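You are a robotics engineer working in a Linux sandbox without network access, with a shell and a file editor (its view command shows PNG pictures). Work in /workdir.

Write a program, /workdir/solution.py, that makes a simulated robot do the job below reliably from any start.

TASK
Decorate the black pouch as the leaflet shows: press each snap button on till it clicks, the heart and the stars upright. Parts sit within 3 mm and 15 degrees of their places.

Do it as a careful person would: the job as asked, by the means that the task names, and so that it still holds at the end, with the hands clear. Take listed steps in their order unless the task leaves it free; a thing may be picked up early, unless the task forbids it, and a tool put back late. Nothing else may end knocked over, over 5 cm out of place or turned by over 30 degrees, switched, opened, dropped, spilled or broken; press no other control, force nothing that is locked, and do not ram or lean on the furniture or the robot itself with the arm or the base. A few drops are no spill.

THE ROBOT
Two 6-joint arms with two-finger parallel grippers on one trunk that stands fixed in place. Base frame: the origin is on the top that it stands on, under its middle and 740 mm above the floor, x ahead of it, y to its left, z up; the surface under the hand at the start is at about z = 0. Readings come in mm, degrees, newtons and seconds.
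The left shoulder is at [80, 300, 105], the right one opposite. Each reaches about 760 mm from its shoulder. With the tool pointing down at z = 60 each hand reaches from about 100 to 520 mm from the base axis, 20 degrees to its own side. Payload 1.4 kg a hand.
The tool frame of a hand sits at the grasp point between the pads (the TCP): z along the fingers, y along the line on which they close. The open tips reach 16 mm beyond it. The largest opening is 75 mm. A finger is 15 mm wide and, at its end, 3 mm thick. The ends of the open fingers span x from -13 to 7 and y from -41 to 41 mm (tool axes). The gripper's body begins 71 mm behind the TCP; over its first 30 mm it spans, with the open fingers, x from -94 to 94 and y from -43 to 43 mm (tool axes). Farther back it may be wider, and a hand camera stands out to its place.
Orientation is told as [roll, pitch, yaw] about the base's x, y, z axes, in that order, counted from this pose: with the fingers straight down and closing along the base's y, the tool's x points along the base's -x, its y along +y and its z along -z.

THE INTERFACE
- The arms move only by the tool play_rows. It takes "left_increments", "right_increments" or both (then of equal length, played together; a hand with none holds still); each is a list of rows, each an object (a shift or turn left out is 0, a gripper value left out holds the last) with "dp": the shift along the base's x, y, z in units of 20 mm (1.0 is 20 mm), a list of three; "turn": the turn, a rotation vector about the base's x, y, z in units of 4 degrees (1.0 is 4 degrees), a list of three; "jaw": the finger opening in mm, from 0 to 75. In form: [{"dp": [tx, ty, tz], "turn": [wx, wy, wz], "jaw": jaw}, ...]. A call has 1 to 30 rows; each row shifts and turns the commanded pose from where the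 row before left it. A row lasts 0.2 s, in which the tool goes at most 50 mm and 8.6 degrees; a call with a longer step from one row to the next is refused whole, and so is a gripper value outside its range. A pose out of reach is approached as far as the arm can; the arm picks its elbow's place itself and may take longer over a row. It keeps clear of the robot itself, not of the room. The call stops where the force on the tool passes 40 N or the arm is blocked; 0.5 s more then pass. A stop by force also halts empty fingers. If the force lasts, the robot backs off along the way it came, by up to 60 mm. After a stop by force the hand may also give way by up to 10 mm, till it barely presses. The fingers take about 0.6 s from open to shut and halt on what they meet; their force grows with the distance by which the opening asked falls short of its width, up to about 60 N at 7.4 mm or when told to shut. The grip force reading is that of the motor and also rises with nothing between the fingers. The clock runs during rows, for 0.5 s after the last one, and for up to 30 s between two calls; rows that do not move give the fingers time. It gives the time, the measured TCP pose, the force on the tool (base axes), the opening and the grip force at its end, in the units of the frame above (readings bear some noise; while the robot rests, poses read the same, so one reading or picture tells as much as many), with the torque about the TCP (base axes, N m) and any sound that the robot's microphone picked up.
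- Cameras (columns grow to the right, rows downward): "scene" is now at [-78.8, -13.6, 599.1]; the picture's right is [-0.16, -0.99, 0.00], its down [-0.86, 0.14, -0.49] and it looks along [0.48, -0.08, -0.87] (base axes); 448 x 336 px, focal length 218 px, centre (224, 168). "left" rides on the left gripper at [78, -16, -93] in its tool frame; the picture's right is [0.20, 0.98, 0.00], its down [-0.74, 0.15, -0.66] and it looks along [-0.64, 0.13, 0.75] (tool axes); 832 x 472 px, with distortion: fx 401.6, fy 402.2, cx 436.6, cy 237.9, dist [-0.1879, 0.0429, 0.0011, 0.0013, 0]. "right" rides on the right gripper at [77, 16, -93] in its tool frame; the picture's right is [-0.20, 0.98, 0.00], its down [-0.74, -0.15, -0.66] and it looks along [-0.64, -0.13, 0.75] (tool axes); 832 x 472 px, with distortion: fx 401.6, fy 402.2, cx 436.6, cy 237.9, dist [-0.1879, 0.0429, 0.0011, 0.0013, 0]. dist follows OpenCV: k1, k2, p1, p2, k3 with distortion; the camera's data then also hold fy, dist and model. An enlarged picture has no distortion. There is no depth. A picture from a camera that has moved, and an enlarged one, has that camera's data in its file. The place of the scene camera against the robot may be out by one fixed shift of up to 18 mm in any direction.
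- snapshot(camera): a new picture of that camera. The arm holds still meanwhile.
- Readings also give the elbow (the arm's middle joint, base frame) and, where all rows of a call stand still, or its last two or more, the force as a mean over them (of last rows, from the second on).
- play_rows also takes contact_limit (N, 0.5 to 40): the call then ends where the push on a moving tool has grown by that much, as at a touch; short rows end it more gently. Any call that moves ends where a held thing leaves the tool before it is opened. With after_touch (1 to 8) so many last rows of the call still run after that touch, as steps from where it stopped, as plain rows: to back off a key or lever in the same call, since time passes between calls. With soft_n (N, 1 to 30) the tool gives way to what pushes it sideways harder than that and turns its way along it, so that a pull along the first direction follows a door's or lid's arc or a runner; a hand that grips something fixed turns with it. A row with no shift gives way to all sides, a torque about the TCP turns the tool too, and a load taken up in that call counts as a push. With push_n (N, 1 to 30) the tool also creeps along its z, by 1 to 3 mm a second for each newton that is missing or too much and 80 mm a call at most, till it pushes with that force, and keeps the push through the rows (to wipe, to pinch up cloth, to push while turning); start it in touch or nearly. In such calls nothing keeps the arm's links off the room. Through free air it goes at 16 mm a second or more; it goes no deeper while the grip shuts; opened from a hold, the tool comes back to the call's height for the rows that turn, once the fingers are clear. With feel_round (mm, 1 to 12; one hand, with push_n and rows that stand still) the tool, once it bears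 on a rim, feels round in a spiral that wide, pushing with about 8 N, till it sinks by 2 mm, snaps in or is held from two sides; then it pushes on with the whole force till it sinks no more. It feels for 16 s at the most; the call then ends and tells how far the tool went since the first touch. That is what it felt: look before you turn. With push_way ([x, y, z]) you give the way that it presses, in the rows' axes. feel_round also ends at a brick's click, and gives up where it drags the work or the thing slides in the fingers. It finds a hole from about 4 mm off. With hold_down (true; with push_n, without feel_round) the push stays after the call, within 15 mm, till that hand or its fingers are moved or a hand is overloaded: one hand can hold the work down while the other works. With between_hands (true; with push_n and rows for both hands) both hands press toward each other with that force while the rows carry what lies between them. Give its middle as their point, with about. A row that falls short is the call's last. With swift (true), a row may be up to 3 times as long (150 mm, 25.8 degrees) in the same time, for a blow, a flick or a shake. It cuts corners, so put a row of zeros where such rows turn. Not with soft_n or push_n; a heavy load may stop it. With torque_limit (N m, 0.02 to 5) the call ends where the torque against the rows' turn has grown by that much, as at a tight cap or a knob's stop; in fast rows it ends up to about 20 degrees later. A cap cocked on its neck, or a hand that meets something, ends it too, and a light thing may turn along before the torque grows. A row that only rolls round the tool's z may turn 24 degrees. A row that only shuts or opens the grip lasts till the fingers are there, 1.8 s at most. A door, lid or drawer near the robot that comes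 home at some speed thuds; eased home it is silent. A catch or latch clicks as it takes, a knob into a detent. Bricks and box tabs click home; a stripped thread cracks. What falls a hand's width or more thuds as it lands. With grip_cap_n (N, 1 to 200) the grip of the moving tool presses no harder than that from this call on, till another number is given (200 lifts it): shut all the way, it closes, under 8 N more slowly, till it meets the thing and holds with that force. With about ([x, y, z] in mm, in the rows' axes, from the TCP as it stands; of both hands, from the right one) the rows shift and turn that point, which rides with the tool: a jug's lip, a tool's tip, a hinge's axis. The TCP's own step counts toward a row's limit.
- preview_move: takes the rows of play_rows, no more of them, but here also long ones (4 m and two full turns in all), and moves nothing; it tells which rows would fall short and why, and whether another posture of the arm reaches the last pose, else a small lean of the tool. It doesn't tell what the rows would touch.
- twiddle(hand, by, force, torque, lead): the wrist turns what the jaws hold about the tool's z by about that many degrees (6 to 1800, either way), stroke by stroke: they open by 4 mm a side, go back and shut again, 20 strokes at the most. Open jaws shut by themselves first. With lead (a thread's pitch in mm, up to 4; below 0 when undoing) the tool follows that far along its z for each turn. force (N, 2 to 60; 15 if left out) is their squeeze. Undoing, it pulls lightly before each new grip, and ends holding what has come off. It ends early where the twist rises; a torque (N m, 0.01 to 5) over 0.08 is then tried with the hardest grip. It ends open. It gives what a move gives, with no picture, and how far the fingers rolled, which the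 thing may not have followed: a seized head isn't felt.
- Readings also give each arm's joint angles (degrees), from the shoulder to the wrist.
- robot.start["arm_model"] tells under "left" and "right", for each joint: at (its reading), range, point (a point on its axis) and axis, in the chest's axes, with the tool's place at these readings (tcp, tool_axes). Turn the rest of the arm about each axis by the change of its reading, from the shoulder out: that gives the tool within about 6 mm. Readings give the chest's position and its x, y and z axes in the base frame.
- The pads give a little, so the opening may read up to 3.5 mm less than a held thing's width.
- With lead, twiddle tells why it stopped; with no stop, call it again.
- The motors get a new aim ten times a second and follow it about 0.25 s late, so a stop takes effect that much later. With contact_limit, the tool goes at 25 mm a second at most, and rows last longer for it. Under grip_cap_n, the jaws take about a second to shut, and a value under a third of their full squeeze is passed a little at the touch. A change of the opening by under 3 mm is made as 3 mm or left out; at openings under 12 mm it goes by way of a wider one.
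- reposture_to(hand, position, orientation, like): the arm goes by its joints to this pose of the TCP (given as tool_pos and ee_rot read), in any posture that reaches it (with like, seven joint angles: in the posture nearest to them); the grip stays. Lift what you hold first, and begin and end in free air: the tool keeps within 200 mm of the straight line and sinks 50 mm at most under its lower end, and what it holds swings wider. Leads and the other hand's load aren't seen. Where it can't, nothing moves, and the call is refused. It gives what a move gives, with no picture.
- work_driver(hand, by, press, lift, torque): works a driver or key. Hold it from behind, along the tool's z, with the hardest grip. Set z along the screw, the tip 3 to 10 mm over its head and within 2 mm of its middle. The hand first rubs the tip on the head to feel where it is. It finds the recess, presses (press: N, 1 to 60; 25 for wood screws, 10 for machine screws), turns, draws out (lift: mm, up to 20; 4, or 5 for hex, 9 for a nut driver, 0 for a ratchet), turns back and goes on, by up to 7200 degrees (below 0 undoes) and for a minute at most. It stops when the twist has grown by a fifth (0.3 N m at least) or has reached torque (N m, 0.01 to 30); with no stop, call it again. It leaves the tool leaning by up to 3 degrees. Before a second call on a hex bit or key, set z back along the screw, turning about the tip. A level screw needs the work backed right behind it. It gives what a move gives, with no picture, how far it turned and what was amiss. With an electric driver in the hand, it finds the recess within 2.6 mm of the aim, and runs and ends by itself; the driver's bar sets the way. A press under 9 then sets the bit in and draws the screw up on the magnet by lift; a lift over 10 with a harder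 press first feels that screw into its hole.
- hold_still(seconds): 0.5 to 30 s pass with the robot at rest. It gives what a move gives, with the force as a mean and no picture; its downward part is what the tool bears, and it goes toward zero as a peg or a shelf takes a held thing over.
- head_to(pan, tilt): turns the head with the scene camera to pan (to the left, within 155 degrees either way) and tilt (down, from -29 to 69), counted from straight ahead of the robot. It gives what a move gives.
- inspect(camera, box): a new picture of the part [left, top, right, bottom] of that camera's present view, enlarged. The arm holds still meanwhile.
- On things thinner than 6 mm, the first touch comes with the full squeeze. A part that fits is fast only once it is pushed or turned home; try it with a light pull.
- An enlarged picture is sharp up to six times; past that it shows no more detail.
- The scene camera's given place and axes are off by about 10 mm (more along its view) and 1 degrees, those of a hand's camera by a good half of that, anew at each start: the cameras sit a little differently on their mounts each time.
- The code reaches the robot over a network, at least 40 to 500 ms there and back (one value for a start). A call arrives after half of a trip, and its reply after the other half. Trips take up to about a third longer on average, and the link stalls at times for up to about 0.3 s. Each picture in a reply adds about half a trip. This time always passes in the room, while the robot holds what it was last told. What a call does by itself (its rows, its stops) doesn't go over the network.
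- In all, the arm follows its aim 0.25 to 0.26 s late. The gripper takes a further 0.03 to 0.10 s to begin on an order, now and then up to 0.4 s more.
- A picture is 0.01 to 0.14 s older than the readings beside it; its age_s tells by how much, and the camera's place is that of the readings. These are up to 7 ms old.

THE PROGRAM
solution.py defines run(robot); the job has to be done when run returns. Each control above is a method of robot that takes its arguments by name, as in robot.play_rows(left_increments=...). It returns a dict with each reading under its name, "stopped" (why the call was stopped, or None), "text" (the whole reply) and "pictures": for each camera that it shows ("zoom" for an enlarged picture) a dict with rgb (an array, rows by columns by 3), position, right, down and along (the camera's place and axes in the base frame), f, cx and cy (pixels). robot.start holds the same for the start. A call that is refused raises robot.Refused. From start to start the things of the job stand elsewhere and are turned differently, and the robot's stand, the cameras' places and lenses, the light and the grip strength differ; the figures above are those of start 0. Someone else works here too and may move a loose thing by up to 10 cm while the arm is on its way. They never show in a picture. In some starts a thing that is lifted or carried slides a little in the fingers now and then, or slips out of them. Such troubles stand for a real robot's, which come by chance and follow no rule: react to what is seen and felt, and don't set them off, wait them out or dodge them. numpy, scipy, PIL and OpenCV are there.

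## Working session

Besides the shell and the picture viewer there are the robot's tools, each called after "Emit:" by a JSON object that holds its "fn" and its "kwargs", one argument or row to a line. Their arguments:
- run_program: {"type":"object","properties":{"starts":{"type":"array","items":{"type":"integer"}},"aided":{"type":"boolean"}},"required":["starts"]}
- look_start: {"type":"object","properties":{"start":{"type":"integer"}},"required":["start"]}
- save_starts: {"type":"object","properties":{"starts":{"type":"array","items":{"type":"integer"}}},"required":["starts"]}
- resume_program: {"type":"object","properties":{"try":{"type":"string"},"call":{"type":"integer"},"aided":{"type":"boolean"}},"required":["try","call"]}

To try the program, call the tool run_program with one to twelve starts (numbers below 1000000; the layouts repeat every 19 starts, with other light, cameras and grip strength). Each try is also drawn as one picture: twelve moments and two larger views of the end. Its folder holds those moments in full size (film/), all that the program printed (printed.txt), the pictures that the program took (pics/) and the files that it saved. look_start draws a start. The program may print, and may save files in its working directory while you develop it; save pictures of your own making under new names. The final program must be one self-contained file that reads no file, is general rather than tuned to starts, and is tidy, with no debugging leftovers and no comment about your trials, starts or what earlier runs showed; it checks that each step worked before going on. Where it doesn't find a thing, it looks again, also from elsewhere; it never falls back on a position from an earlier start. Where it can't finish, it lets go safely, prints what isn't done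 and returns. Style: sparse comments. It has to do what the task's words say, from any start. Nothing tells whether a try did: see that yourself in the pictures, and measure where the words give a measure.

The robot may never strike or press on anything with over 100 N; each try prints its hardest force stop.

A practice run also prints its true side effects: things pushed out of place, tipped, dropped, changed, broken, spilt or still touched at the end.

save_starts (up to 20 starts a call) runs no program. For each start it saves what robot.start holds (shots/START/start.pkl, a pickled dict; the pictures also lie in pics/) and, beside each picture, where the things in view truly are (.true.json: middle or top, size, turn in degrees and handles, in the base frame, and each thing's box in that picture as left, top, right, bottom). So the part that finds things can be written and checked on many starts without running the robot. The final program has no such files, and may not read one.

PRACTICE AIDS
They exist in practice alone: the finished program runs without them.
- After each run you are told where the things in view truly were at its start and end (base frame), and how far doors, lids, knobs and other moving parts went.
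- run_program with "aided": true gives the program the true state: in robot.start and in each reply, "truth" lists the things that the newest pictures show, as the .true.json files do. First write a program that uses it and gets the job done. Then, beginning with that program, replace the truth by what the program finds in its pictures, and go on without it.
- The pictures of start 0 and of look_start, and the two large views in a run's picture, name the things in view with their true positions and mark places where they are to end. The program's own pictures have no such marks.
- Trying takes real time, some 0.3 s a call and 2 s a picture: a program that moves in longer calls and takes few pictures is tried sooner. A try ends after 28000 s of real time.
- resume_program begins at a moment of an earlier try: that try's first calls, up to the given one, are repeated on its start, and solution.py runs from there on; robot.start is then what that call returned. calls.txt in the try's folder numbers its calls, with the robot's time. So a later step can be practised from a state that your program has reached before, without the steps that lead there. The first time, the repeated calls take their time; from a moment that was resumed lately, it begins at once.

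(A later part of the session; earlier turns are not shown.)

```bash
cd /workdir && ls && wc -l src/*
```

```text
dev
pics
runs
shots
solution.py
src
start0
  259 src/a_geom.py
   68 src/c_finger.py
  286 src/d_button.py
  167 src/e_pouch.py
  142 src/f_room.py
  309 src/g_arm.py
   81 src/h_plan.py
  652 src/i_job.py
 1964 total
```

```bash
cd /workdir && cat src/g_arm.py
```

```text
# ---------------------------------------------------------------- an arm with its camera

TRAVEL = 64.0
BARRED = 100.0


class Setback(Exception):
    """A step didn't go as it should; it may be tried again."""


TROUBLES = (Setback, ValueError, cv2.error)


def stance_of(hand, q):
    """Azimuth and radius of the hand's root, height of the TCP, pitch, sway and roll."""
    *_, root, tool = links(hand, q)
    return np.array([q[0], norm((root - foot(hand))[:2]), tool[2, 3], q[1:4].sum() - 180, q[4], q[5]])


def stance_pose(hand, stance):
    azimuth, radius, height, pitch, sway, roll = stance
    rot = rz(azimuth) @ ry(pitch) @ rx(sway) @ rz(roll) @ DOWN
    place = foot(hand) + rz(azimuth)[:, 0] * radius + rot @ TCP
    return frame(rot, (*place[:2], height))


def detours(a, b):
    """Ways from one stance to another, the plainest first."""
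    yield [a, b]
    height = max(a[2], b[2], TRAVEL)
    for radius in (260, 220, 300, 190):
        for ease in (1, 0):
            drawn = [np.array([s[0], radius, height, 0, 0, s[5] * ease]) for s in (a, b)]
            yield [a, (drawn[0] + drawn[1]) / 2, b]
            yield [a, *drawn, b]
    chance = np.random.default_rng(0)
    for _ in range(200):
        aside = chance.normal(0, [22, 50, 15, 8, 4, 20])
        aside[2] = abs(aside[2])
        yield [a, a + aside, b + aside, b]
        yield [a, (a + b) / 2 + aside, b]


def stances_along(stances):
    for a, b in zip(stances, stances[1:]):
        yield from np.linspace(a, b, 4 + int((np.abs(b - a) / [3, 15, 15, 6, 6, 10]).max()))


def between(a, b, t):
    return frame(turn(t * turn_of(b @ inv(a))) @ a[:3, :3], a[:3, 3] + t * (b[:3, 3] - a[:3, 3]))


def rows_along(poses):
    return [{"dp": ((b[:3, 3] - a[:3, 3]) / 20).tolist(), "turn": (turn_of(b @ inv(a)) / 4).tolist()}
            for a, b in zip(poses, poses[1:])]


def squeeze(room, ample, most=10):
    """A cost that grows as some room shrinks from ample to none."""
    return BARRED - room if room < 0 else most * max(0.0, 1 - room / ample) ** 2


class Link:
    """The robot and its latest readings."""

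    def __init__(self, robot):
        self.robot, self.state = robot, robot.start
        self.snaps = 0

    def call(self, control, **arguments):
        try:
            self.state = getattr(self.robot, control)(**arguments)
        except self.robot.Refused as refusal:
            raise Setback(f"a move was refused: {refusal}") from None
        self.snaps += "snap" in str(self.state.get("heard"))
        return self.state

    def picture(self, camera, box=None):
        if box is None:
            return View(self.robot.snapshot(camera=camera)["pictures"][camera])
        return View(self.robot.inspect(camera=camera, box=[int(v) for v in box])["pictures"]["zoom"])


class Arm:
    """Poses are true ones unless named read; the errors of the readings are learnt from what the camera sees."""

    def __init__(self, link, room, hand):
        self.link, self.room, self.hand = link, room, hand
        self.errors = np.zeros(8)
        self.sights = []
        self.lens = View(link.robot.start["pictures"][hand])
        self.eye = self.eye_read = inv(self.read()) @ self.lens.pose
        self.balance = np.ones(3)
        self.home = self.neighbour = None
        self.margin = 5.0
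        self.held = self.width = None

    def reading(self, name):
        return self.link.state[f"{self.hand}_{name}"]

    def gap(self):
        return self.reading("finger_gap")

    def read(self):
        rot = Rotation.from_euler("xyz", self.reading("ee_rot"), degrees=True).as_matrix()
        return frame(rot @ DOWN, self.reading("tool_pos"))

    def true(self, q, errors=None):
        errors = self.errors if errors is None else errors
        return shifted(tool_at(self.hand, q + errors[:6]), (*errors[6:], 0))

    def joints(self, pose):
        """What the joints read when the tool is truly at a pose."""
        q = joints_for(self.hand, shifted(pose, (*-self.errors[6:], 0)))
        return None if q is None else q - self.errors[:6]

    def joints_now(self):
        azimuth, shoulder, _, elbow, wrist, sway, roll = self.reading("joint angles")
        q, side = joints_for(self.hand, self.read()), SIDE[self.hand]
        return np.array([-side * azimuth, shoulder, elbow, wrist, side * (sway - 90), side * roll]) if q is None else q

    def pose(self):
        return self.true(self.joints_now())

    def camera(self):
        return self.pose() @ self.eye

    def learn(self, thing, key, flat=False, place=None):
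        """Note a thing's pose in the camera's frame: its origin is at the table's height, and it lies
        where it lay at other sights with that key, near the place where the scene camera saw it."""
        self.sights = self.sights[:4] + self.sights[4:][-30:] + [(self.joints_now(), self.eye @ thing, key, flat, place)]

        def misses(errors):
            out, last = [], {}
            for q, held, key, flat, place in self.sights:
                pose = self.true(q, errors) @ held
                before, last[key] = last.get(key, pose), pose
                out += [pose[2, 3] * (1 if flat else 0.6), *(pose - before)[:2, 3]]
                if flat:
                    out += [*(pose[:2, 2] * 130), (pose[:3, 0] @ before[:3, 1]) * 130]
                if place is not None:
                    out += [*(pose[:2, 3] - place[:2]) * 0.25]
            return np.array(out)

        self.errors = settle(misses, self.errors, [1.5, 2, 2, 2, 2, 2, 12, 12], 1.2, 4)

    # ---- where it can go

    def strain(self, pose, gap=40.0):
        """How ill a pose suits the arm; BARRED or more if it can't or mustn't go there."""
        q = self.joints(pose)
        if q is None:
            return 3 * BARRED
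        low, high = JOINT_RANGE[self.hand].T
        cost = squeeze(np.minimum(q - low, high - q).min() - 2, 6) + squeeze(q[2] - 30, 35) + squeeze(q[1] + 42, 8)
        if cost >= BARRED:
            return cost
        centres, radii = bulk(self.hand, q + self.errors[:6], gap)
        centres[:, :2] += self.errors[6:]
        under = 28.0 * (self.room.at(self.room.open, centres) < radii)
        beside = norm(centres[:, None] - self.neighbour[0]) - self.neighbour[1]
        return (cost + squeeze(self_clearance(self.hand, q) - self.margin, 20, 24) + squeeze(self.room.clearance(centres, radii) - 4, 30)
                + squeeze((centres[:, 2] - radii - under)[:-4].min() - 3, 20) + squeeze((beside.min(1) - radii).min() - 25, 40))

    def stance(self, pose):
        q = self.joints(pose)
        if q is None:
            raise Setback("a pose is out of reach")
        return stance_of(self.hand, q + self.errors[:6])

    def standing(self, stance):
        return shifted(stance_pose(self.hand, stance), (*self.errors[6:], 0))

    def raised(self, pose, height=TRAVEL):
        """A pose at least that high over the given one, drawn in or leant where the arm needs it."""
        if pose[2, 3] >= height:
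            return pose
        out = unit((pose[:3, 3] - foot(self.hand)) * [1, 1, 0])
        choices = [(abs(inward) / 15 + abs(lean) / 4, frame(turn(lean * np.cross(out, UP)) @ pose[:3, :3], (*(pose[:2, 3] - inward * out[:2]), height)))
                   for inward in (0, 15, 30, -15) for lean in (0, 6, 12, -6)]
        if self.strain(choices[0][1]) < 3:
            return choices[0][1]
        return min(choices, key=lambda choice: choice[0] + self.strain(choice[1]))[1]

    def route(self, goal):
        """The stances by which the hand gets to a goal, and the worst strain on the way beyond that of its ends."""
        ends = max(self.strain(self.pose(), self.gap()), self.strain(goal, self.gap()))
        best = np.inf, None
        for count, stances in enumerate(detours(self.stance(self.pose()), self.stance(goal))):
            worst = 0.0
            for stance in stances_along(stances):
                worst = max(worst, self.strain(self.standing(stance), self.gap()))
                if worst >= best[0] - 1:
                    break
            else:
                best = worst, stances
            if best[0] < ends + 3 or (count > 15 and best[0] < BARRED / 4):
                break
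        return best[1], best[0] if best[0] > ends + 3 else 0.0

    # ---- moving

    def play(self, rows, **options):
        for k in range(0, len(rows), 30):
            reply = self.link.call("play_rows", **{f"{self.hand}_increments": rows[k:k + 30]}, **options)
            if reply["stopped"]:
                raise Setback(f"the {self.hand} arm stopped: {reply['stopped']}")
            if "out of reach" in reply["text"]:
                self.margin = min(self.margin + 4, 17)
                raise Setback(f"the {self.hand} arm fell short of a pose")

    def aims(self, path, step):
        """Read poses along path(t), t from 0 to 1, about step mm apart, easing in and out."""
        marks = [path(t) for t in np.linspace(0, 1, 13)]
        size = max(max(norm(b[:3, 3] - a[:3, 3]) / step, norm(turn_of(b @ inv(a))) / 7) for a, b in zip(marks, marks[1:]))
        count = max(1, int(np.ceil(12 * size)))
        weights = np.r_[0.4, np.ones(count), 0.4] if count > 2 else np.ones(count)
        joints = [self.joints(path(t)) for t in np.cumsum(weights) / weights.sum()]
        if any(q is None for q in joints):
            raise Setback("a pose is out of reach")
        return [tool_at(self.hand, q) for q in joints]

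    def glide(self, goal, step=12.0):
        start = self.pose()
        self.play(rows_along([self.read()] + self.aims(lambda t: between(start, goal, t), step)) + [{}])

    def rise(self):
        if self.pose()[2, 3] < TRAVEL - 6:
            self.glide(self.raised(self.pose()))

    def travel(self, goal, jaw=None):
        """Go over everything on the table to a goal, or to the travelling height above it."""
        self.rise()
        stances, worst = self.route(self.raised(goal))
        if worst >= BARRED:
            raise Setback(f"there is no clear way for the {self.hand} arm")
        poses = [self.read()]
        for a, b in zip(stances, stances[1:]):
            poses += self.aims(lambda t: self.standing(a + t * (b - a)), 32.0)
        rows = rows_along(poses) + [{}]
        if jaw is not None:
            rows[0]["jaw"] = float(jaw)
        self.play(rows)

    def reach(self, goal, near=0.8):
        for _ in range(5):
            self.glide(goal)
            if self.reading("wrist_force")[2] > 10:
                raise Setback(f"the {self.hand} hand has met something")
            if norm((goal - self.pose())[:3, 3]) < near:
                return

    def creep(self, base, height, near, tries=12):
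        """Come down to a height over a pose, each joint from the same side every time, so that its slack is
        the same; near is for the tool's x, since trim can see to its y."""
        goal = shifted(base, height * UP)
        low, high, q = self.joints(base), self.joints(shifted(base, 8 * UP)), self.joints(goal)
        if low is None or high is None or q is None:
            raise Setback("a pose is out of reach")
        back = np.sign(high - low) * np.clip(np.abs(high - low), 0.9, 3.0)
        back[[0, 4, 5]] = 0.7, -1.2, 1.5
        for k in range(tries):
            start, now = self.pose(), self.joints_now()
            aim = now + (q - now) * (0.7 if k > 1 else 1)
            lead = self.aims(lambda t: between(start, self.true(aim + back), t), 12.0)
            self.play(rows_along([self.read()] + lead + [tool_at(self.hand, aim + t * back) for t in (1, 0.5, 0.15, 0)]) + [{}])
            miss = np.abs((inv(self.pose()) @ goal)[:3, 3])
            if (miss < np.array([near * (1 + k / 8), 1.5, 1.2 + near])).all():
                return

    def trim(self, sideways, near=0.12):
        """Shift the fingers along their closing line by the roll alone, which has little slack."""
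        goal = self.joints_now()[5] + np.degrees(-sideways / TCP[0])
        for _ in range(5):
            q = self.joints_now()
            if abs(goal - q[5]) < np.degrees(near / TCP[0]):
                return
            self.play(rows_along([tool_at(self.hand, q), tool_at(self.hand, np.r_[q[:5], goal])]))

    def jaw(self, opening):
        self.play([{"jaw": float(opening)}, {}])

    def push(self, force, rows):
        self.play([{}] * rows, push_n=force, push_way=[0, 0, -1])

    def back_off(self):
        """Go straight back from what lies between the fingers."""
        goal = self.pose() @ frame(None, (0, 0, -20))
        self.glide(min(goal, shifted(self.pose(), 20 * UP), key=lambda pose: self.strain(pose, self.gap()) >= BARRED))

    def let_go(self):
        self.jaw(max(self.width, self.gap()) + 7)
        self.held = self.width = None
        self.back_off()

    # ---- seeing

    def look(self):
        return self.link.picture(self.hand)

    def zoom(self, point, half):
        """An enlarged picture round a point in the camera's frame, half mm high to each side."""
        lens = self.lens
        size = np.array([lens.size[0] / lens.size[1], 1]) * max(half * lens.f[0] / point[2], lens.size[1] / 12)
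        size *= min(1, (lens.size[1] - 2) / 2 / size[1])
        middle = np.clip(lens.project(point), size, lens.size - size)
        return self.link.picture(self.hand, np.r_[middle - size, middle + size])
```

```bash
cd /workdir && cat src/h_plan.py src/f_room.py
```

```text
# ---------------------------------------------------------------- choosing how to hold a button and where to take it

PAD = np.array([1.0, 0.0, 11.5])
SPINS = range(0, 360, 18)
OPENING = 13.0


def holds(kind):
    """Where the pads may meet a button: turn of their line, the point between them, the width there."""
    if kind == "heart":
        return [(spin, np.array([0, 5.5, 7.5]), 27.2) for spin in (90, 270)]
    if kind == "star":
        return [(spin + way, rz(spin) @ [0, 4.4, 7.5], 27.0) for spin in range(0, 360, 72) for way in (90, 270)]
    return [(spin, np.array([0, 0, 7.5]), 20.0) for spin in SPINS]


def fingertips(gap):
    return np.concatenate([finger(FINGER_END[:4], gap, side) for side in (-1, 1)])


def lean_of(pose):
    return angle(pose[:3, 2], UP)


def grasps(kind, button, floor):
    """The ways to take a button as it lies: (price, the tool in the button's frame, width, a name for like ways)."""
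    upright = lean_of(button) < 35
    for spin, middle, width in holds(kind):
        for tilt in range(-27, 28, 9) if upright else range(-180, 180, 8):
            rot = rz(spin) @ ry(tilt) @ DOWN
            axes = button[:3, :3] @ rot
            slant, skew = angle(axes[:, 2], -UP), abs(angle(axes[:, 1], UP) - 90)
            if slant > 43 or skew > 24:
                continue
            grasp = frame(rot, middle - rot @ PAD)
            tips = apply(grasp, fingertips(width + OPENING))
            back = max(0.0, (floor + 3.0 - apply(button, tips)[:, 2].min()) / -axes[2, 2])
            if upright:
                back = max(back, (3.4 - tips[:, 2].min()) / -rot[2, 2])
            price = 0.25 * back ** 2 + (skew / 7) ** 2 + (min(abs(tilt), 30) / 14) ** 2 + (slant / 25) ** 2
            yield price, grasp @ frame(None, (0, 0, -back)), width, (spin % (SHAPES[kind].period or 1), tilt, round(back))


def seats(step):
    """The button's poses on the pouch that will do, with the stud's end on top of the socket, and their prices."""
    kind = STEPS[step][0]
    spins = {"heart": (0, -5, 5), "star": range(0, 360, 72)}.get(kind, SPINS)
    return [(3.0 * (kind == "heart" and spin != 0), frame(rz(spin), SOCKETS[step])) for spin in spins]


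def crowding(tool, gap, things):
    """A cost for fingers that come near things, given as place and radius."""
    tips = apply(tool, np.r_[fingertips(gap), [(-11, s * (gap / 2 + 4), 6) for s in (-1, 1)]])
    room = min((norm((tips - place)[:, :2]).min() - radius for place, radius in things), default=99)
    return squeeze(max(room, 0), 7) + 5 * max(0, min(-room, 4))


def best_seat(arm, step, held, width, pouch, seated):
    """The cost and the seat that suit an arm best, with a button held at that pose in the tool's frame."""
    others = [(apply(pouch, SOCKETS[k]), 10 if SHAPES[STEPS[k][0]] is ROUND else 14) for k in seated]
    marks = apply(pouch, np.delete(SOCKETS, step, 0))
    best = 3 * BARRED, None
    for price, seat in seats(step):
        tool = pouch @ seat @ inv(held)
        cost = price + arm.strain(tool, width)
        if cost < min(best[0], BARRED):
            hover = shifted(tool, 20 * UP)
            ahead, aside, _ = apply(inv(hover), marks).T
            shown = (arm.lens.shows(arm.lens.project(apply(inv(hover @ arm.eye), marks)), 30) & (np.abs(aside) > -1.2 * ahead - 10)).sum()
            cost += (arm.strain(hover, width) + crowding(tool, width + 7, others) + 0.4 * (9 - shown)
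                     + (arm.joints(tool)[5] / 70) ** 2)
            best = min(best, (cost, seat), key=lambda choice: choice[0])
    return best


def resting(kind, rot, place):
    """A button's pose with its middle over a place and its lowest point on the table."""
    shape = SHAPES[kind]
    return frame(rot, (*(place - rot @ shape.middle)[:2], -(shape.hull @ rot[2]).min()))


# ---------------------------------------------------------------- the table, and what the arms must keep clear of

JOINT_RANGE = {"left": np.array([(-173, 148), (-88, 118), (2, 175), (-88, 88), (-88, 88), (-118, 118)]),
               "right": np.array([(-148, 173), (-88, 118), (2, 175), (-88, 88), (-88, 88), (-118, 118)])}
LEAFLET_HALF, LEAFLET_DEPTH, LEAFLET_TOP, LEAFLET_LEAN = 210.0, 193.0, 265.0, np.radians(20)
HAND_BALLS = np.array([(-79, 28, -87, 16), (-79, -28, -87, 16), (-5, 28, -87, 16), (-5, -28, -87, 16),
                       (-44, 0, -108, 38), (-44, 0, -155, 38), (-40, 0, -55, 18)], float)
GUARD_BALLS = np.array([(85, -19, -119, 17), (-36, 0, -155, 37), (-71, 45, -65, 25), (-71, -45, -65, 25),
                        (-8, 48, -60, 23), (-8, -48, -60, 23), (0, 39, -2, 12), (0, -39, -2, 12)], float)
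POLE = [([(8, 0, 81), (-121, 0, 371)], 23), ([(0, 0, 29), (-6, 0, 35)], 52)]
CELL = 5.0


def bulk(hand, q, gap):
    """Balls that cover the hand and the wrist, as centres and radii; the last two are the fingertips."""
    _, _, wrist, root, tool = links(hand, q)
    balls = np.r_[HAND_BALLS, [(78, -16 * SIDE[hand], -93, 20), (-12, gap / 2 + 6, -35, 18), (-12, -gap / 2 - 6, -35, 18),
                               (0, gap / 2, 8, 9), (0, -gap / 2, 8, 9)]]
    motor = root + 58 * rz(q[0]) @ ry(q[1:4].sum() - 180)[:, 0]
    return np.r_[[wrist, motor], apply(tool, balls[:, :3])], np.r_[45, 35, balls[:, 3]]


def from_rod(points, a, b):
    t = np.clip((points - a) @ (b - a) / ((b - a) @ (b - a)), 0, 1)
    return norm(points - a - t[:, None] * (b - a))


def self_clearance(hand, q):
    """The room between a hand and the robot's own parts, as far as the arm insists on it."""
    shoulder, elbow, wrist, root, tool = links(hand, q)
    motor = root + rz(q[0]) @ ry(q[1:4].sum() - 180) @ [80, 0, -7]
    centres = np.r_[apply(tool, GUARD_BALLS[:, :3] * [1, SIDE[hand], 1]), [motor], np.linspace(wrist, elbow, 6)[:4]]
    radii = np.r_[GUARD_BALLS[:, 3], 27, 56, 39, 39, 39]
    plate = foot(hand) + [(0, -71, 42), (0, 71, 42)]
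    gaps = [from_rod(centres, *np.array(ends)) - radii - r for ends, r in ((plate, 41), *POLE)]
    return min(np.min(gaps), (from_rod(centres, shoulder, elbow) - radii - 45)[:-4].min())


def skeleton(hand, q):
    """Balls that cover a whole arm."""
    shoulder, elbow, wrist, root, _ = links(hand, q)
    centres, radii = bulk(hand, q, 75)
    rods = np.r_[np.linspace(foot(hand), shoulder, 4), np.linspace(shoulder, elbow, 9), np.linspace(elbow, wrist, 9), [root]]
    return np.r_[rods, centres], np.r_[np.full(len(rods), 48.0), radii]


def robot_mask(view, joints):
    """The pixels of a scene picture that the arms and the camera's pole may cover."""
    mask = np.zeros(view.grey.shape, np.uint8)
    parts = [(np.linspace((0, 0, 0), (-95, 0, 380), 16), np.r_[42, np.full(15, 16.0)])]
    for hand, q in joints.items():
        parts += [skeleton(hand, q), (foot(hand) + np.outer([-70, -35, 35, 70], (0, 1, 0)), np.full(4, 40.0))]
    for centres, radii in parts:
        for point, radius in zip(apply(inv(view.pose), centres), radii):
            if point[2] > 80:
                middle = np.clip(view.project(point), -9999, 9999).astype(int).tolist()
                cv2.circle(mask, middle, int((radius + 16) * view.f[0] * norm(point) / point[2] ** 2), 1, -1)
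    return mask > 0


class Room:
    """A map of the table from the scene camera, with the leaflet and the wall behind it."""

    def __init__(self):
        self.cells = grid((250, 0), (900, 900), CELL, 0)
        self.seen, self.mat, self.pale, self.dark = np.zeros((4, *self.cells.shape[:2]), bool)
        self.table = np.ones_like(self.mat)
        self.open = self.wide_open = np.zeros(self.mat.shape)
        self.leaflet = self.wall = None

    def at(self, layer, points):
        index = np.rint((np.asarray(points)[..., :2] - self.cells[0, 0, :2]) / CELL).astype(int)
        index = np.clip(index, 0, len(self.cells) - 1)
        return layer[index[..., 1], index[..., 0]]

    def add(self, view, balance, hidden):
        local = apply(inv(view.pose), self.cells)
        pixels = view.project(local)
        tint = tints(view, balance)
        mat = mat_map(tint)
        level = tint[2] - np.median(tint[2][mat] if mat.any() else tint[2])
        seen = view.shows(pixels) & (local[..., 2] > 50) & (view.sample(hidden.astype(np.float32), pixels) == 0)
        pale = ~mat & (level > -0.7) & (np.abs(tint[0] + 0.2) < 0.13)
        self.seen |= seen
        for layer, image in ((self.mat, mat), (self.pale, pale), (self.dark, level < -0.85)):
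            layer[seen] = view.sample(image.astype(np.float32), pixels)[seen] > 0.5
        large = ndimage.binary_opening(self.seen & ~self.mat, np.ones((9, 9)))
        self.open = ndimage.distance_transform_edt(self.mat) * CELL
        self.wide_open = ndimage.distance_transform_edt(~large) * CELL

    def find_bounds(self):
        """Find the mat's outline, then the leaflet's foot within it, then the wall."""
        solid = cv2.morphologyEx(self.mat.astype(np.uint8), cv2.MORPH_OPEN, np.ones((7, 7)))
        count, labels = cv2.connectedComponents(cv2.dilate(solid, np.ones((25, 25))))
        if count < 2:
            return False
        solid = (solid > 0) & (labels == 1 + np.bincount(labels[solid > 0])[1:].argmax())
        hull = cv2.convexHull(cv2.findNonZero(solid.astype(np.uint8)))
        self.table = cv2.fillConvexPoly(np.zeros(solid.shape, np.uint8), hull, 1) > 0
        inner = ndimage.distance_transform_edt(self.table) * CELL > 45
        level = np.select([self.pale, self.mat, self.seen], [1, -1, -0.5], 0).astype(np.float32)
        best = 0.25, None
        for way in np.arange(-90, 90.1, 1.5):
            points = grid((450, 0), (350, 800), CELL, 0) @ rz(way).T
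            strip = cv2.blur(self.at(level, points), (3, int(2 * LEAFLET_HALF / CELL) + 1))
            step = (strip[:, 4:] - strip[:, :-4]) / 2 * self.at(inner, points[:, 2:-2])
            k = np.unravel_index(step.argmax(), step.shape)
            if step[k] > best[0]:
                best = step[k], frame(rz(way), points[:, 2:-2][k])
        if best[1] is None:
            return False
        self.leaflet = best[1]
        ways = [self.leaflet[:3, :3] @ rz(a)[:, 0] for a in np.arange(-16, 16.1, 1)]
        depths = [self.cells[solid] @ way for way in ways]
        k = np.argmax([(depth > depth.max() - 15).sum() for depth in depths])
        self.wall = ways[k], max(depths[k].max(), self.leaflet[:3, 3] @ ways[k] + LEAFLET_DEPTH)
        return True

    def clearance(self, centres, radii):
        if self.leaflet is None:
            return np.inf
        x, y, z = apply(inv(self.leaflet), centres).T
        face = (np.abs(x - LEAFLET_DEPTH / 2) - LEAFLET_DEPTH / 2) * np.cos(LEAFLET_LEAN) + z * np.sin(LEAFLET_LEAN)
        gaps = np.c_[face, np.abs(y) - LEAFLET_HALF - 10, z - LEAFLET_TOP]
        leaflet = norm(np.maximum(gaps, 0)) + np.minimum(gaps.max(1), 0)
        return (np.minimum(leaflet, self.wall[1] - 15 - centres @ self.wall[0]) - radii).min()

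    def open_table(self, place):
        """Whether a place that a camera sees is on the table and not a picture on the leaflet."""
        if self.leaflet is None:
            return True
        x, y, _ = apply(inv(self.leaflet), place)
        return place @ self.wall[0] < self.wall[1] and not (x > 0 and abs(y) < LEAFLET_HALF + 5 + 0.45 * x)

    def dark_places(self):
        """Where the pouch may be, the likeliest first."""
        share = cv2.blur((self.dark & self.table).astype(np.float32), (21, 21))
        share = cv2.GaussianBlur(share, (0, 0), 5)
        top = (share == ndimage.maximum_filter(share, 25)) & (share > 0.25)
        return [place for place in self.cells[top][np.argsort(-share[top])] if self.open_table(place)][:4]
```

```bash
cd /workdir && sed -n 1,340p src/i_job.py
```

```text
# ---------------------------------------------------------------- the job

Lead = namedtuple("Lead", "likeness kind place from_scene")


class Job:
    def __init__(self, robot):
        self.link, self.room = Link(robot), Room()
        self.arms = [Arm(self.link, self.room, hand) for hand in SIDE]
        self.lens = View(robot.start["pictures"]["scene"])
        self.balance = mat_balance(self.lens, self.lens.pose, grid((110, 0), (60, 200), 8, 0).reshape(-1, 3))
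        self.ready = []
        self.active = None
        self.pouch, self.pouch_key = None, 0
        self.seated, self.doubts = {}, []
        self.leads = []
        self.relays, self.tried = 0, []
        self.note_arms()

    # ---- the two arms

    def note_arms(self):
        for arm, other in zip(self.arms, self.arms[::-1]):
            arm.neighbour = skeleton(other.hand, other.joints_now() if other.home is None else other.joints(other.standing(other.home)))

    def choose_home(self, arm, azimuths):
        """A place out of the way, as early in the list as the wall allows."""
        for azimuth in azimuths:
            stance = np.array([azimuth * SIDE[arm.hand], 230 if abs(azimuth) > 40 else 200, 125, 0, 0, 0])
            goal = arm.standing(stance)
            if arm.strain(goal) < 8 and arm.route(goal)[1] < 8:
                return stance
        return np.array([arm.joints_now()[0], 200, 130, 0, 0, 0])

    def use(self, arm):
        """Make way for an arm, or with None for the scene camera."""
        if self.active not in (None, arm):
            self.active.travel(self.active.standing(self.active.home))
        self.active = arm
        if arm and arm not in self.ready:
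            self.find_fingers(arm)
            self.ready.append(arm)
            if self.pouch is not None and self.visit_pouch(arm, [self.pouch[:3, 3]]):
                self.circle_pouch(arm)

    def find_fingers(self, arm):
        """Find where the camera truly sits on the hand, and its colour cast, over bare mat."""
        choices = []
        for azimuth in range(-75, 76, 15):
            for radius in (240, 290, 340):
                pose = arm.standing([azimuth, radius, 85, 0, 0, 0])
                bare = min(self.room.at(self.room.open, apply(pose, (-50, y, 0))) for y in (-55, 0, 55))
                choices.append((arm.strain(pose, 75) + (60 - min(bare, 60)) + abs(azimuth) / 50, pose))
        best = 0.0, None
        for _, pose in sorted(choices, key=lambda choice: choice[0])[:12:2]:
            arm.travel(pose, jaw=75)
            tool = inv(arm.eye_read)
            view = arm.zoom(apply(tool, (0, 0, 8)), 34)
            tool, share = fit_fingers(view, tool, arm.gap())
            note('fingers', h=arm.hand, tool=tool, share=share)
            if share > best[0]:
                best = share, tool
                arm.balance = mat_balance(view, arm.camera(), apply(frame(pose[:3, :3], pose[:3, 3] * [1, 1, 0]), grid((-40, 0), (40, 40), 4, 0)).reshape(-1, 3))
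            if share > 0.93:
                break
        if best[0] < 0.6:
            raise Setback(f"the {arm.hand} camera doesn't show the fingertips clearly")
        arm.eye = inv(best[1])

    # ---- looking from the head

    def scene(self, pan, tilt, zoom=1.0):
        self.link.call("head_to", pan=pan, tilt=tilt)
        middle = self.lens.size / 2
        view = self.link.picture("scene", None if zoom == 1 else np.r_[middle - middle / zoom, middle + middle / zoom])
        self.room.add(view, self.balance, robot_mask(view, {arm.hand: arm.joints_now() for arm in self.arms}))
        note('scene', J={arm.hand: arm.joints_now() for arm in self.arms}, zoom=zoom)
        return view

    def begin(self):
        """Map the table, park the arms and find the pouch."""
        for arm in self.arms:
            arm.home, self.active = None, arm
            arm.travel(arm.standing([np.clip(arm.joints_now()[0], -20, 20), 200, 130, 0, 0, 0]))
            self.note_arms()
        for tilt, pans in ((52, (25, -25)), (52, (0, 60, -60)), (38, (0, 45, -45))):
            for pan in pans:
                self.scene(pan, tilt)
            if self.room.find_bounds():
                break
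        for arm in self.arms:
            self.active = arm
            arm.home = self.choose_home(arm, (130, 110, 90, 70, 50, 20, 0, -15) if self.room.wall else ())
            arm.travel(arm.standing(arm.home))
            self.note_arms()
        self.active = None
        self.survey()
        for place in self.room.dark_places():
            arm = self.nearest_arm(place)
            self.use(arm)
            if self.visit_pouch(arm, [place]):
                return self.circle_pouch(arm)
        raise Setback("the pouch isn't to be seen")

    def survey(self):
        self.use(None)
        self.leads = [lead for lead in self.leads if not lead.from_scene]
        for pan, tilt in ((55, 46), (0, 62), (-55, 46)):
            view = self.scene(pan, tilt, 2.0)
            self.add_leads(view, view.pose, self.balance, True)
        self.room.find_bounds()

    def add_leads(self, view, camera, balance, from_scene):
        for kind, place, likeness, mat in spot_buttons(view, camera, balance):
            on_pouch = self.pouch is not None and beyond_pouch(self.pouch, place) < 15
            likeness *= 0.15 + 0.85 * max(mat, 0.5 * on_pouch)
            higher = on_plane(frame(None, camera[:3, 3]), place - camera[:3, 3], SOCKET_TOP + 7)
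            if likeness > 0.1 and self.room.open_table(place) and not self.is_seated(kind, higher, 16):
                self.leads.append(Lead(likeness, kind, place, from_scene))

    def is_seated(self, kind, place, radius):
        """Whether what is seen at a place may be a button that is on the pouch already."""
        return any(norm((apply(self.pouch, SOCKETS[step]) - place)[:2]) < radius * (1.5 if STEPS[step][0] == kind else 1)
                   for step in self.seated)

    # ---- the pouch

    def look_from(self, arm, place, height, rolls=(0, 35, -35, 70, -70, 105, -105), backs=(12,)):
        """The cost and the best pose for looking at a place."""
        azimuth = heading(place - foot(arm.hand))
        best = 3 * BARRED, None
        for back in backs:
            for roll in rolls:
                for tilt in (0, -12, -24, 12, 24):
                    rot = rz(azimuth + roll) @ ry(tilt) @ DOWN
                    pose = frame(rot, place * [1, 1, 0] + rz(azimuth + roll)[:, 0] * (back + 0.9 * height * np.tan(np.radians(tilt))) + height * UP)
                    cost = arm.strain(pose, 75) + abs(roll) / 60 + abs(tilt) / 10 + abs(back - backs[0]) / 15
                    best = min(best, (cost, pose), key=lambda choice: choice[0])
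            if best[0] < 6:
                break
        return best

    def find_pouch(self, arm, view, seated, middle):
        """The camera's pose in the pouch's frame and the sockets' shares, or None."""
        camera = arm.camera()
        fits = [search_pouch(view, camera, arm.balance, middle, 210, seated)]
        if self.pouch is not None:
            fits.append(fit_pouch(view, inv(self.pouch) @ camera, seated))
        quality, pose, shares = fit_pouch(view, max(fits, key=lambda fit: fit[0])[1], seated)
        note('pouch', h=arm.hand, q=quality, pose=pose, seated=dict(seated), cam=camera, shares=shares)
        unmoved = self.pouch is not None and norm(twist(inv(self.pouch) @ camera @ inv(pose))) < 6
        return (pose, shares) if quality > (2.8 if unmoved else 3.8) else None

    def see_pouch(self, arm, middle=None):
        """Measure the pouch from where the hand is; gives the picture, or None."""
        view = arm.look()
        middle = self.pouch[:2, 3] if middle is None else middle
        found = self.find_pouch(arm, view, self.seated, middle)
        if found is None:
            return None
        seen = arm.camera() @ inv(found[0])
        first = not any(flat for *_, flat, _ in arm.sights)
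        if not first and (norm((seen - self.pouch)[:2, 3]) > 14 or abs(turn_of(seen @ inv(self.pouch))[2]) > 5):
            self.pouch_key += 1
        tie = middle if first and norm(seen[:2, 3] - middle) < 45 else None
        arm.learn(inv(found[0]), ("pouch", self.pouch_key), True, tie)
        self.pouch = arm.camera() @ inv(found[0])
        return view

    def visit_pouch(self, arm, places):
        """Go and look for the pouch at some places."""
        for place in places:
            for rolls in ((0, 35, -35, 70, -70, 105, -105), (60, -60, 90, -90)):
                cost, pose = self.look_from(arm, place, 90, rolls, (0, -50, -100, -150, -200))
                if cost < BARRED:
                    arm.travel(pose, jaw=None if arm.width else 75)
                    if self.see_pouch(arm, place[:2]):
                        return True
        return False

    def circle_pouch(self, arm):
        """See the pouch from both sides, which shows an arm its errors."""
        for rolls in ((45, 25, 65), (-45, -25, -65)):
            cost, pose = self.look_from(arm, self.pouch[:3, 3], 70, rolls, (0, -50, -100))
            if cost < 20:
                arm.travel(pose)
                self.see_pouch(arm)

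    def regain_pouch(self, arm):
        if not self.visit_pouch(arm, [self.pouch[:3, 3]]):
            self.survey()
            self.use(arm)
            if not self.visit_pouch(arm, self.room.dark_places()):
                raise Setback("the pouch isn't to be seen")

    # ---- finding a button

    def nearest_arm(self, place):
        choices = [(self.look_from(arm, place, TRAVEL, backs=(12, -30, -80))[0] + norm((place - foot(arm.hand))[:2]) / 100
                    + 2 * (arm is not self.active), arm) for arm in self.arms]
        return min(choices, key=lambda choice: choice[0])[1]

    def floor_at(self, place):
        return 14.0 * (beyond_pouch(self.pouch, place) < 0)

    def measure(self, arm, kind, place):
        """The pose of a button of that kind near a place that the hand's camera sees, or None."""
        camera = arm.camera()
        view = arm.zoom(apply(inv(camera), place), 26)
        hues, image = hue_map(view, arm.balance), chroma_map(view, kind)
        scale = view.f[0] / apply(inv(camera), place)[2]
        masks = []
        for strict in (False, True)[:1 + (kind == "star")]:
            labels, largest = patches(colour_map(hues, kind, strict), 2.5 * scale)
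            masks += [labels == k for k in largest[:2] if 30 < (labels == k).sum() / scale ** 2 < 900]
        best = 0.0, None
        for tipped in (False, True):
            for mask in masks:
                pose, quality = measure_button(view, image, mask, SHAPES[kind], camera, self.floor_at(place), tipped)
                if abs(wrap(np.median(wrap(hues[0][mask] - COLOURS[kind][0])))) < 0.65 * COLOURS[kind][1]:
                    best = max(best, (quality - 0.03 * tipped, pose), key=lambda fit: fit[0])
            if best[0] > 0.84:
                break
        note('measure', h=arm.hand, kind=kind, q=best[0], pose=best[1], cam=camera, balance=arm.balance, place=place)
        if best[0] < 0.68:
            return None
        return camera @ (stud_side(view, best[1]) if kind == "star" else best[1])

    def examine(self, arm, kind, place, from_scene=False):
        """Go and look for a loose button near a place. Gives its pose, or None."""
        self.use(arm)
        for _ in range(2):
            cost, pose = self.look_from(arm, place, TRAVEL, backs=(12, -30, -80))
            if cost >= BARRED:
                return None
            arm.travel(pose, jaw=75)
            view, camera = arm.look(), arm.camera()
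            before = len(self.leads)
            self.add_leads(view, camera, arm.balance, False)
            near = [lead for lead in self.leads[before:] if lead.kind == kind and norm((lead.place - place)[:2]) < 70]
            if not near:
                return None
            spot = max(near, key=lambda lead: lead.likeness - norm((lead.place - place)[:2]) / 100).place
            button = self.measure(arm, kind, spot)
            if button is not None:
                if self.is_seated(kind, button[:3, 3], 9):
                    return None
                local = inv(camera) @ button
                if lean_of(button) < 25 and abs(button[2, 3]) < 7:
                    arm.learn(local, object(), False, place if from_scene and norm((spot - place)[:2]) < 40 else None)
                return arm.camera() @ local
            if norm((spot - place)[:2]) < 22:
                return None
            place, from_scene = spot, False
        return None

    def leads_for(self, kind):
        """The places where a button may be, the likeliest first."""
        taken = [max((lead for lead in self.leads if lead.kind == other), key=lambda lead: lead.likeness, default=None)
                 for other in COLOURS if other not in (kind, "star")]

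        def worth(lead):
            claimed = any(other and 0.5 < other.likeness and norm(other.place - lead.place) < 14 for other in taken)
            return (lead.likeness + 0.3 * lead.from_scene) * (0.4 if claimed else 1)

        return sorted((lead for lead in self.leads if lead.kind == kind), key=worth, reverse=True)

    def expect(self, kind, place):
        self.leads.append(Lead(4.0, kind, np.r_[place[:2], 10.0], False))

    def forget(self, kind, place, radius):
        self.leads = [lead for lead in self.leads if kind not in (None, lead.kind) or norm((lead.place - place)[:2]) > radius]

    def sweep(self):
        """Look over the table with the hands' cameras, a picture at each turn."""
        for arm in sorted(self.arms, key=lambda arm: arm is not self.active):
            for azimuth, radius, roll in ((75, 215, 0), (25, 215, 0), (-25, 215, 0), (-70, 215, 0), (40, 230, 100), (40, 230, -100), (-40, 230, -100), (110, 215, 0)):
                pose = arm.standing([azimuth * SIDE[arm.hand], radius, 135, 0, 0, roll * SIDE[arm.hand]])
                if arm.strain(pose, 75) < 20 and arm.route(pose)[1] < 20:
                    self.use(arm)
                    arm.travel(pose, jaw=0)
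                    self.add_leads(arm.look(), arm.camera(), arm.balance, False)
                    yield

    def searches(self):
        """Look further and further; at each turn, the least likeness that is worth a closer look."""
        yield 0.3
        self.survey()
        yield 0.3
        for _ in self.sweep():
            yield 0.3
        yield 0.0

    def locate(self, kind):
        """Find a loose button. Gives the arm that is over it and its pose."""
        for least in self.searches():
            for _ in range(6):
                leads = [lead for lead in self.leads_for(kind) if lead.likeness > least]
                if not leads:
                    break
                arm = self.nearest_arm(leads[0].place)
                try:
                    button = self.examine(arm, kind, leads[0].place, leads[0].from_scene)
                finally:
                    self.forget(kind, leads[0].place, 30)
                if button is not None:
                    self.forget(kind, button[:3, 3], 30)
                    self.expect(kind, apply(button, SHAPES[kind].middle))
                    return arm, button
        raise Setback(f"no loose {kind} button is to be seen")

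    # ---- taking it

    def choose_grasp(self, step, button):
        """The arm, the tool's pose in the button's frame and the width that suit the whole step best."""
        kind = STEPS[step][0]
        place = apply(button, SHAPES[kind].middle)
        things = [(lead.place, 13) for lead in self.leads if lead.likeness > 0.5 and 24 < norm((lead.place - place)[:2]) < 70]
        things += [(apply(self.pouch, SOCKETS[k]), 13) for k in self.seated]
        floor = apply(button, SHAPES[kind].hull)[:, 2].min()
        best, onward = (3 * BARRED,), {}
        for arm in self.arms:
            for price, grasp, width, name in grasps(kind, button, floor):
                tool = button @ grasp
                cost = price + arm.strain(tool, width + OPENING) + 1.5 * (arm is not self.active)
                if cost >= min(best[0], BARRED):
                    continue
                cost += arm.strain(tool @ frame(None, (0, 0, -22)), width + OPENING) + crowding(tool, width + OPENING, things)
                cost += (arm.joints(tool)[5] / 80) ** 2 + 6 * sum(norm(turn_of(tool @ inv(old))) < 25 for old in self.tried)
                if floor < 6:
                    cost += squeeze(self.room.at(self.room.wide_open, apply(tool, fingertips(width + OPENING))).min(), 14)
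                if (arm, name) not in onward:
                    lean = angle(grasp[:3, 2], -UP)
                    direct = best_seat(arm, step, inv(grasp), width, self.pouch, self.seated)[0] if lean < 30 else BARRED
                    onward[arm, name] = min(direct, self.relay_price() + 0.6 * max(0, lean - 30))
                if cost < BARRED:
                    best = min(best, (cost + onward[arm, name], arm, grasp, width), key=lambda choice: choice[0])
        if len(best) == 1:
```

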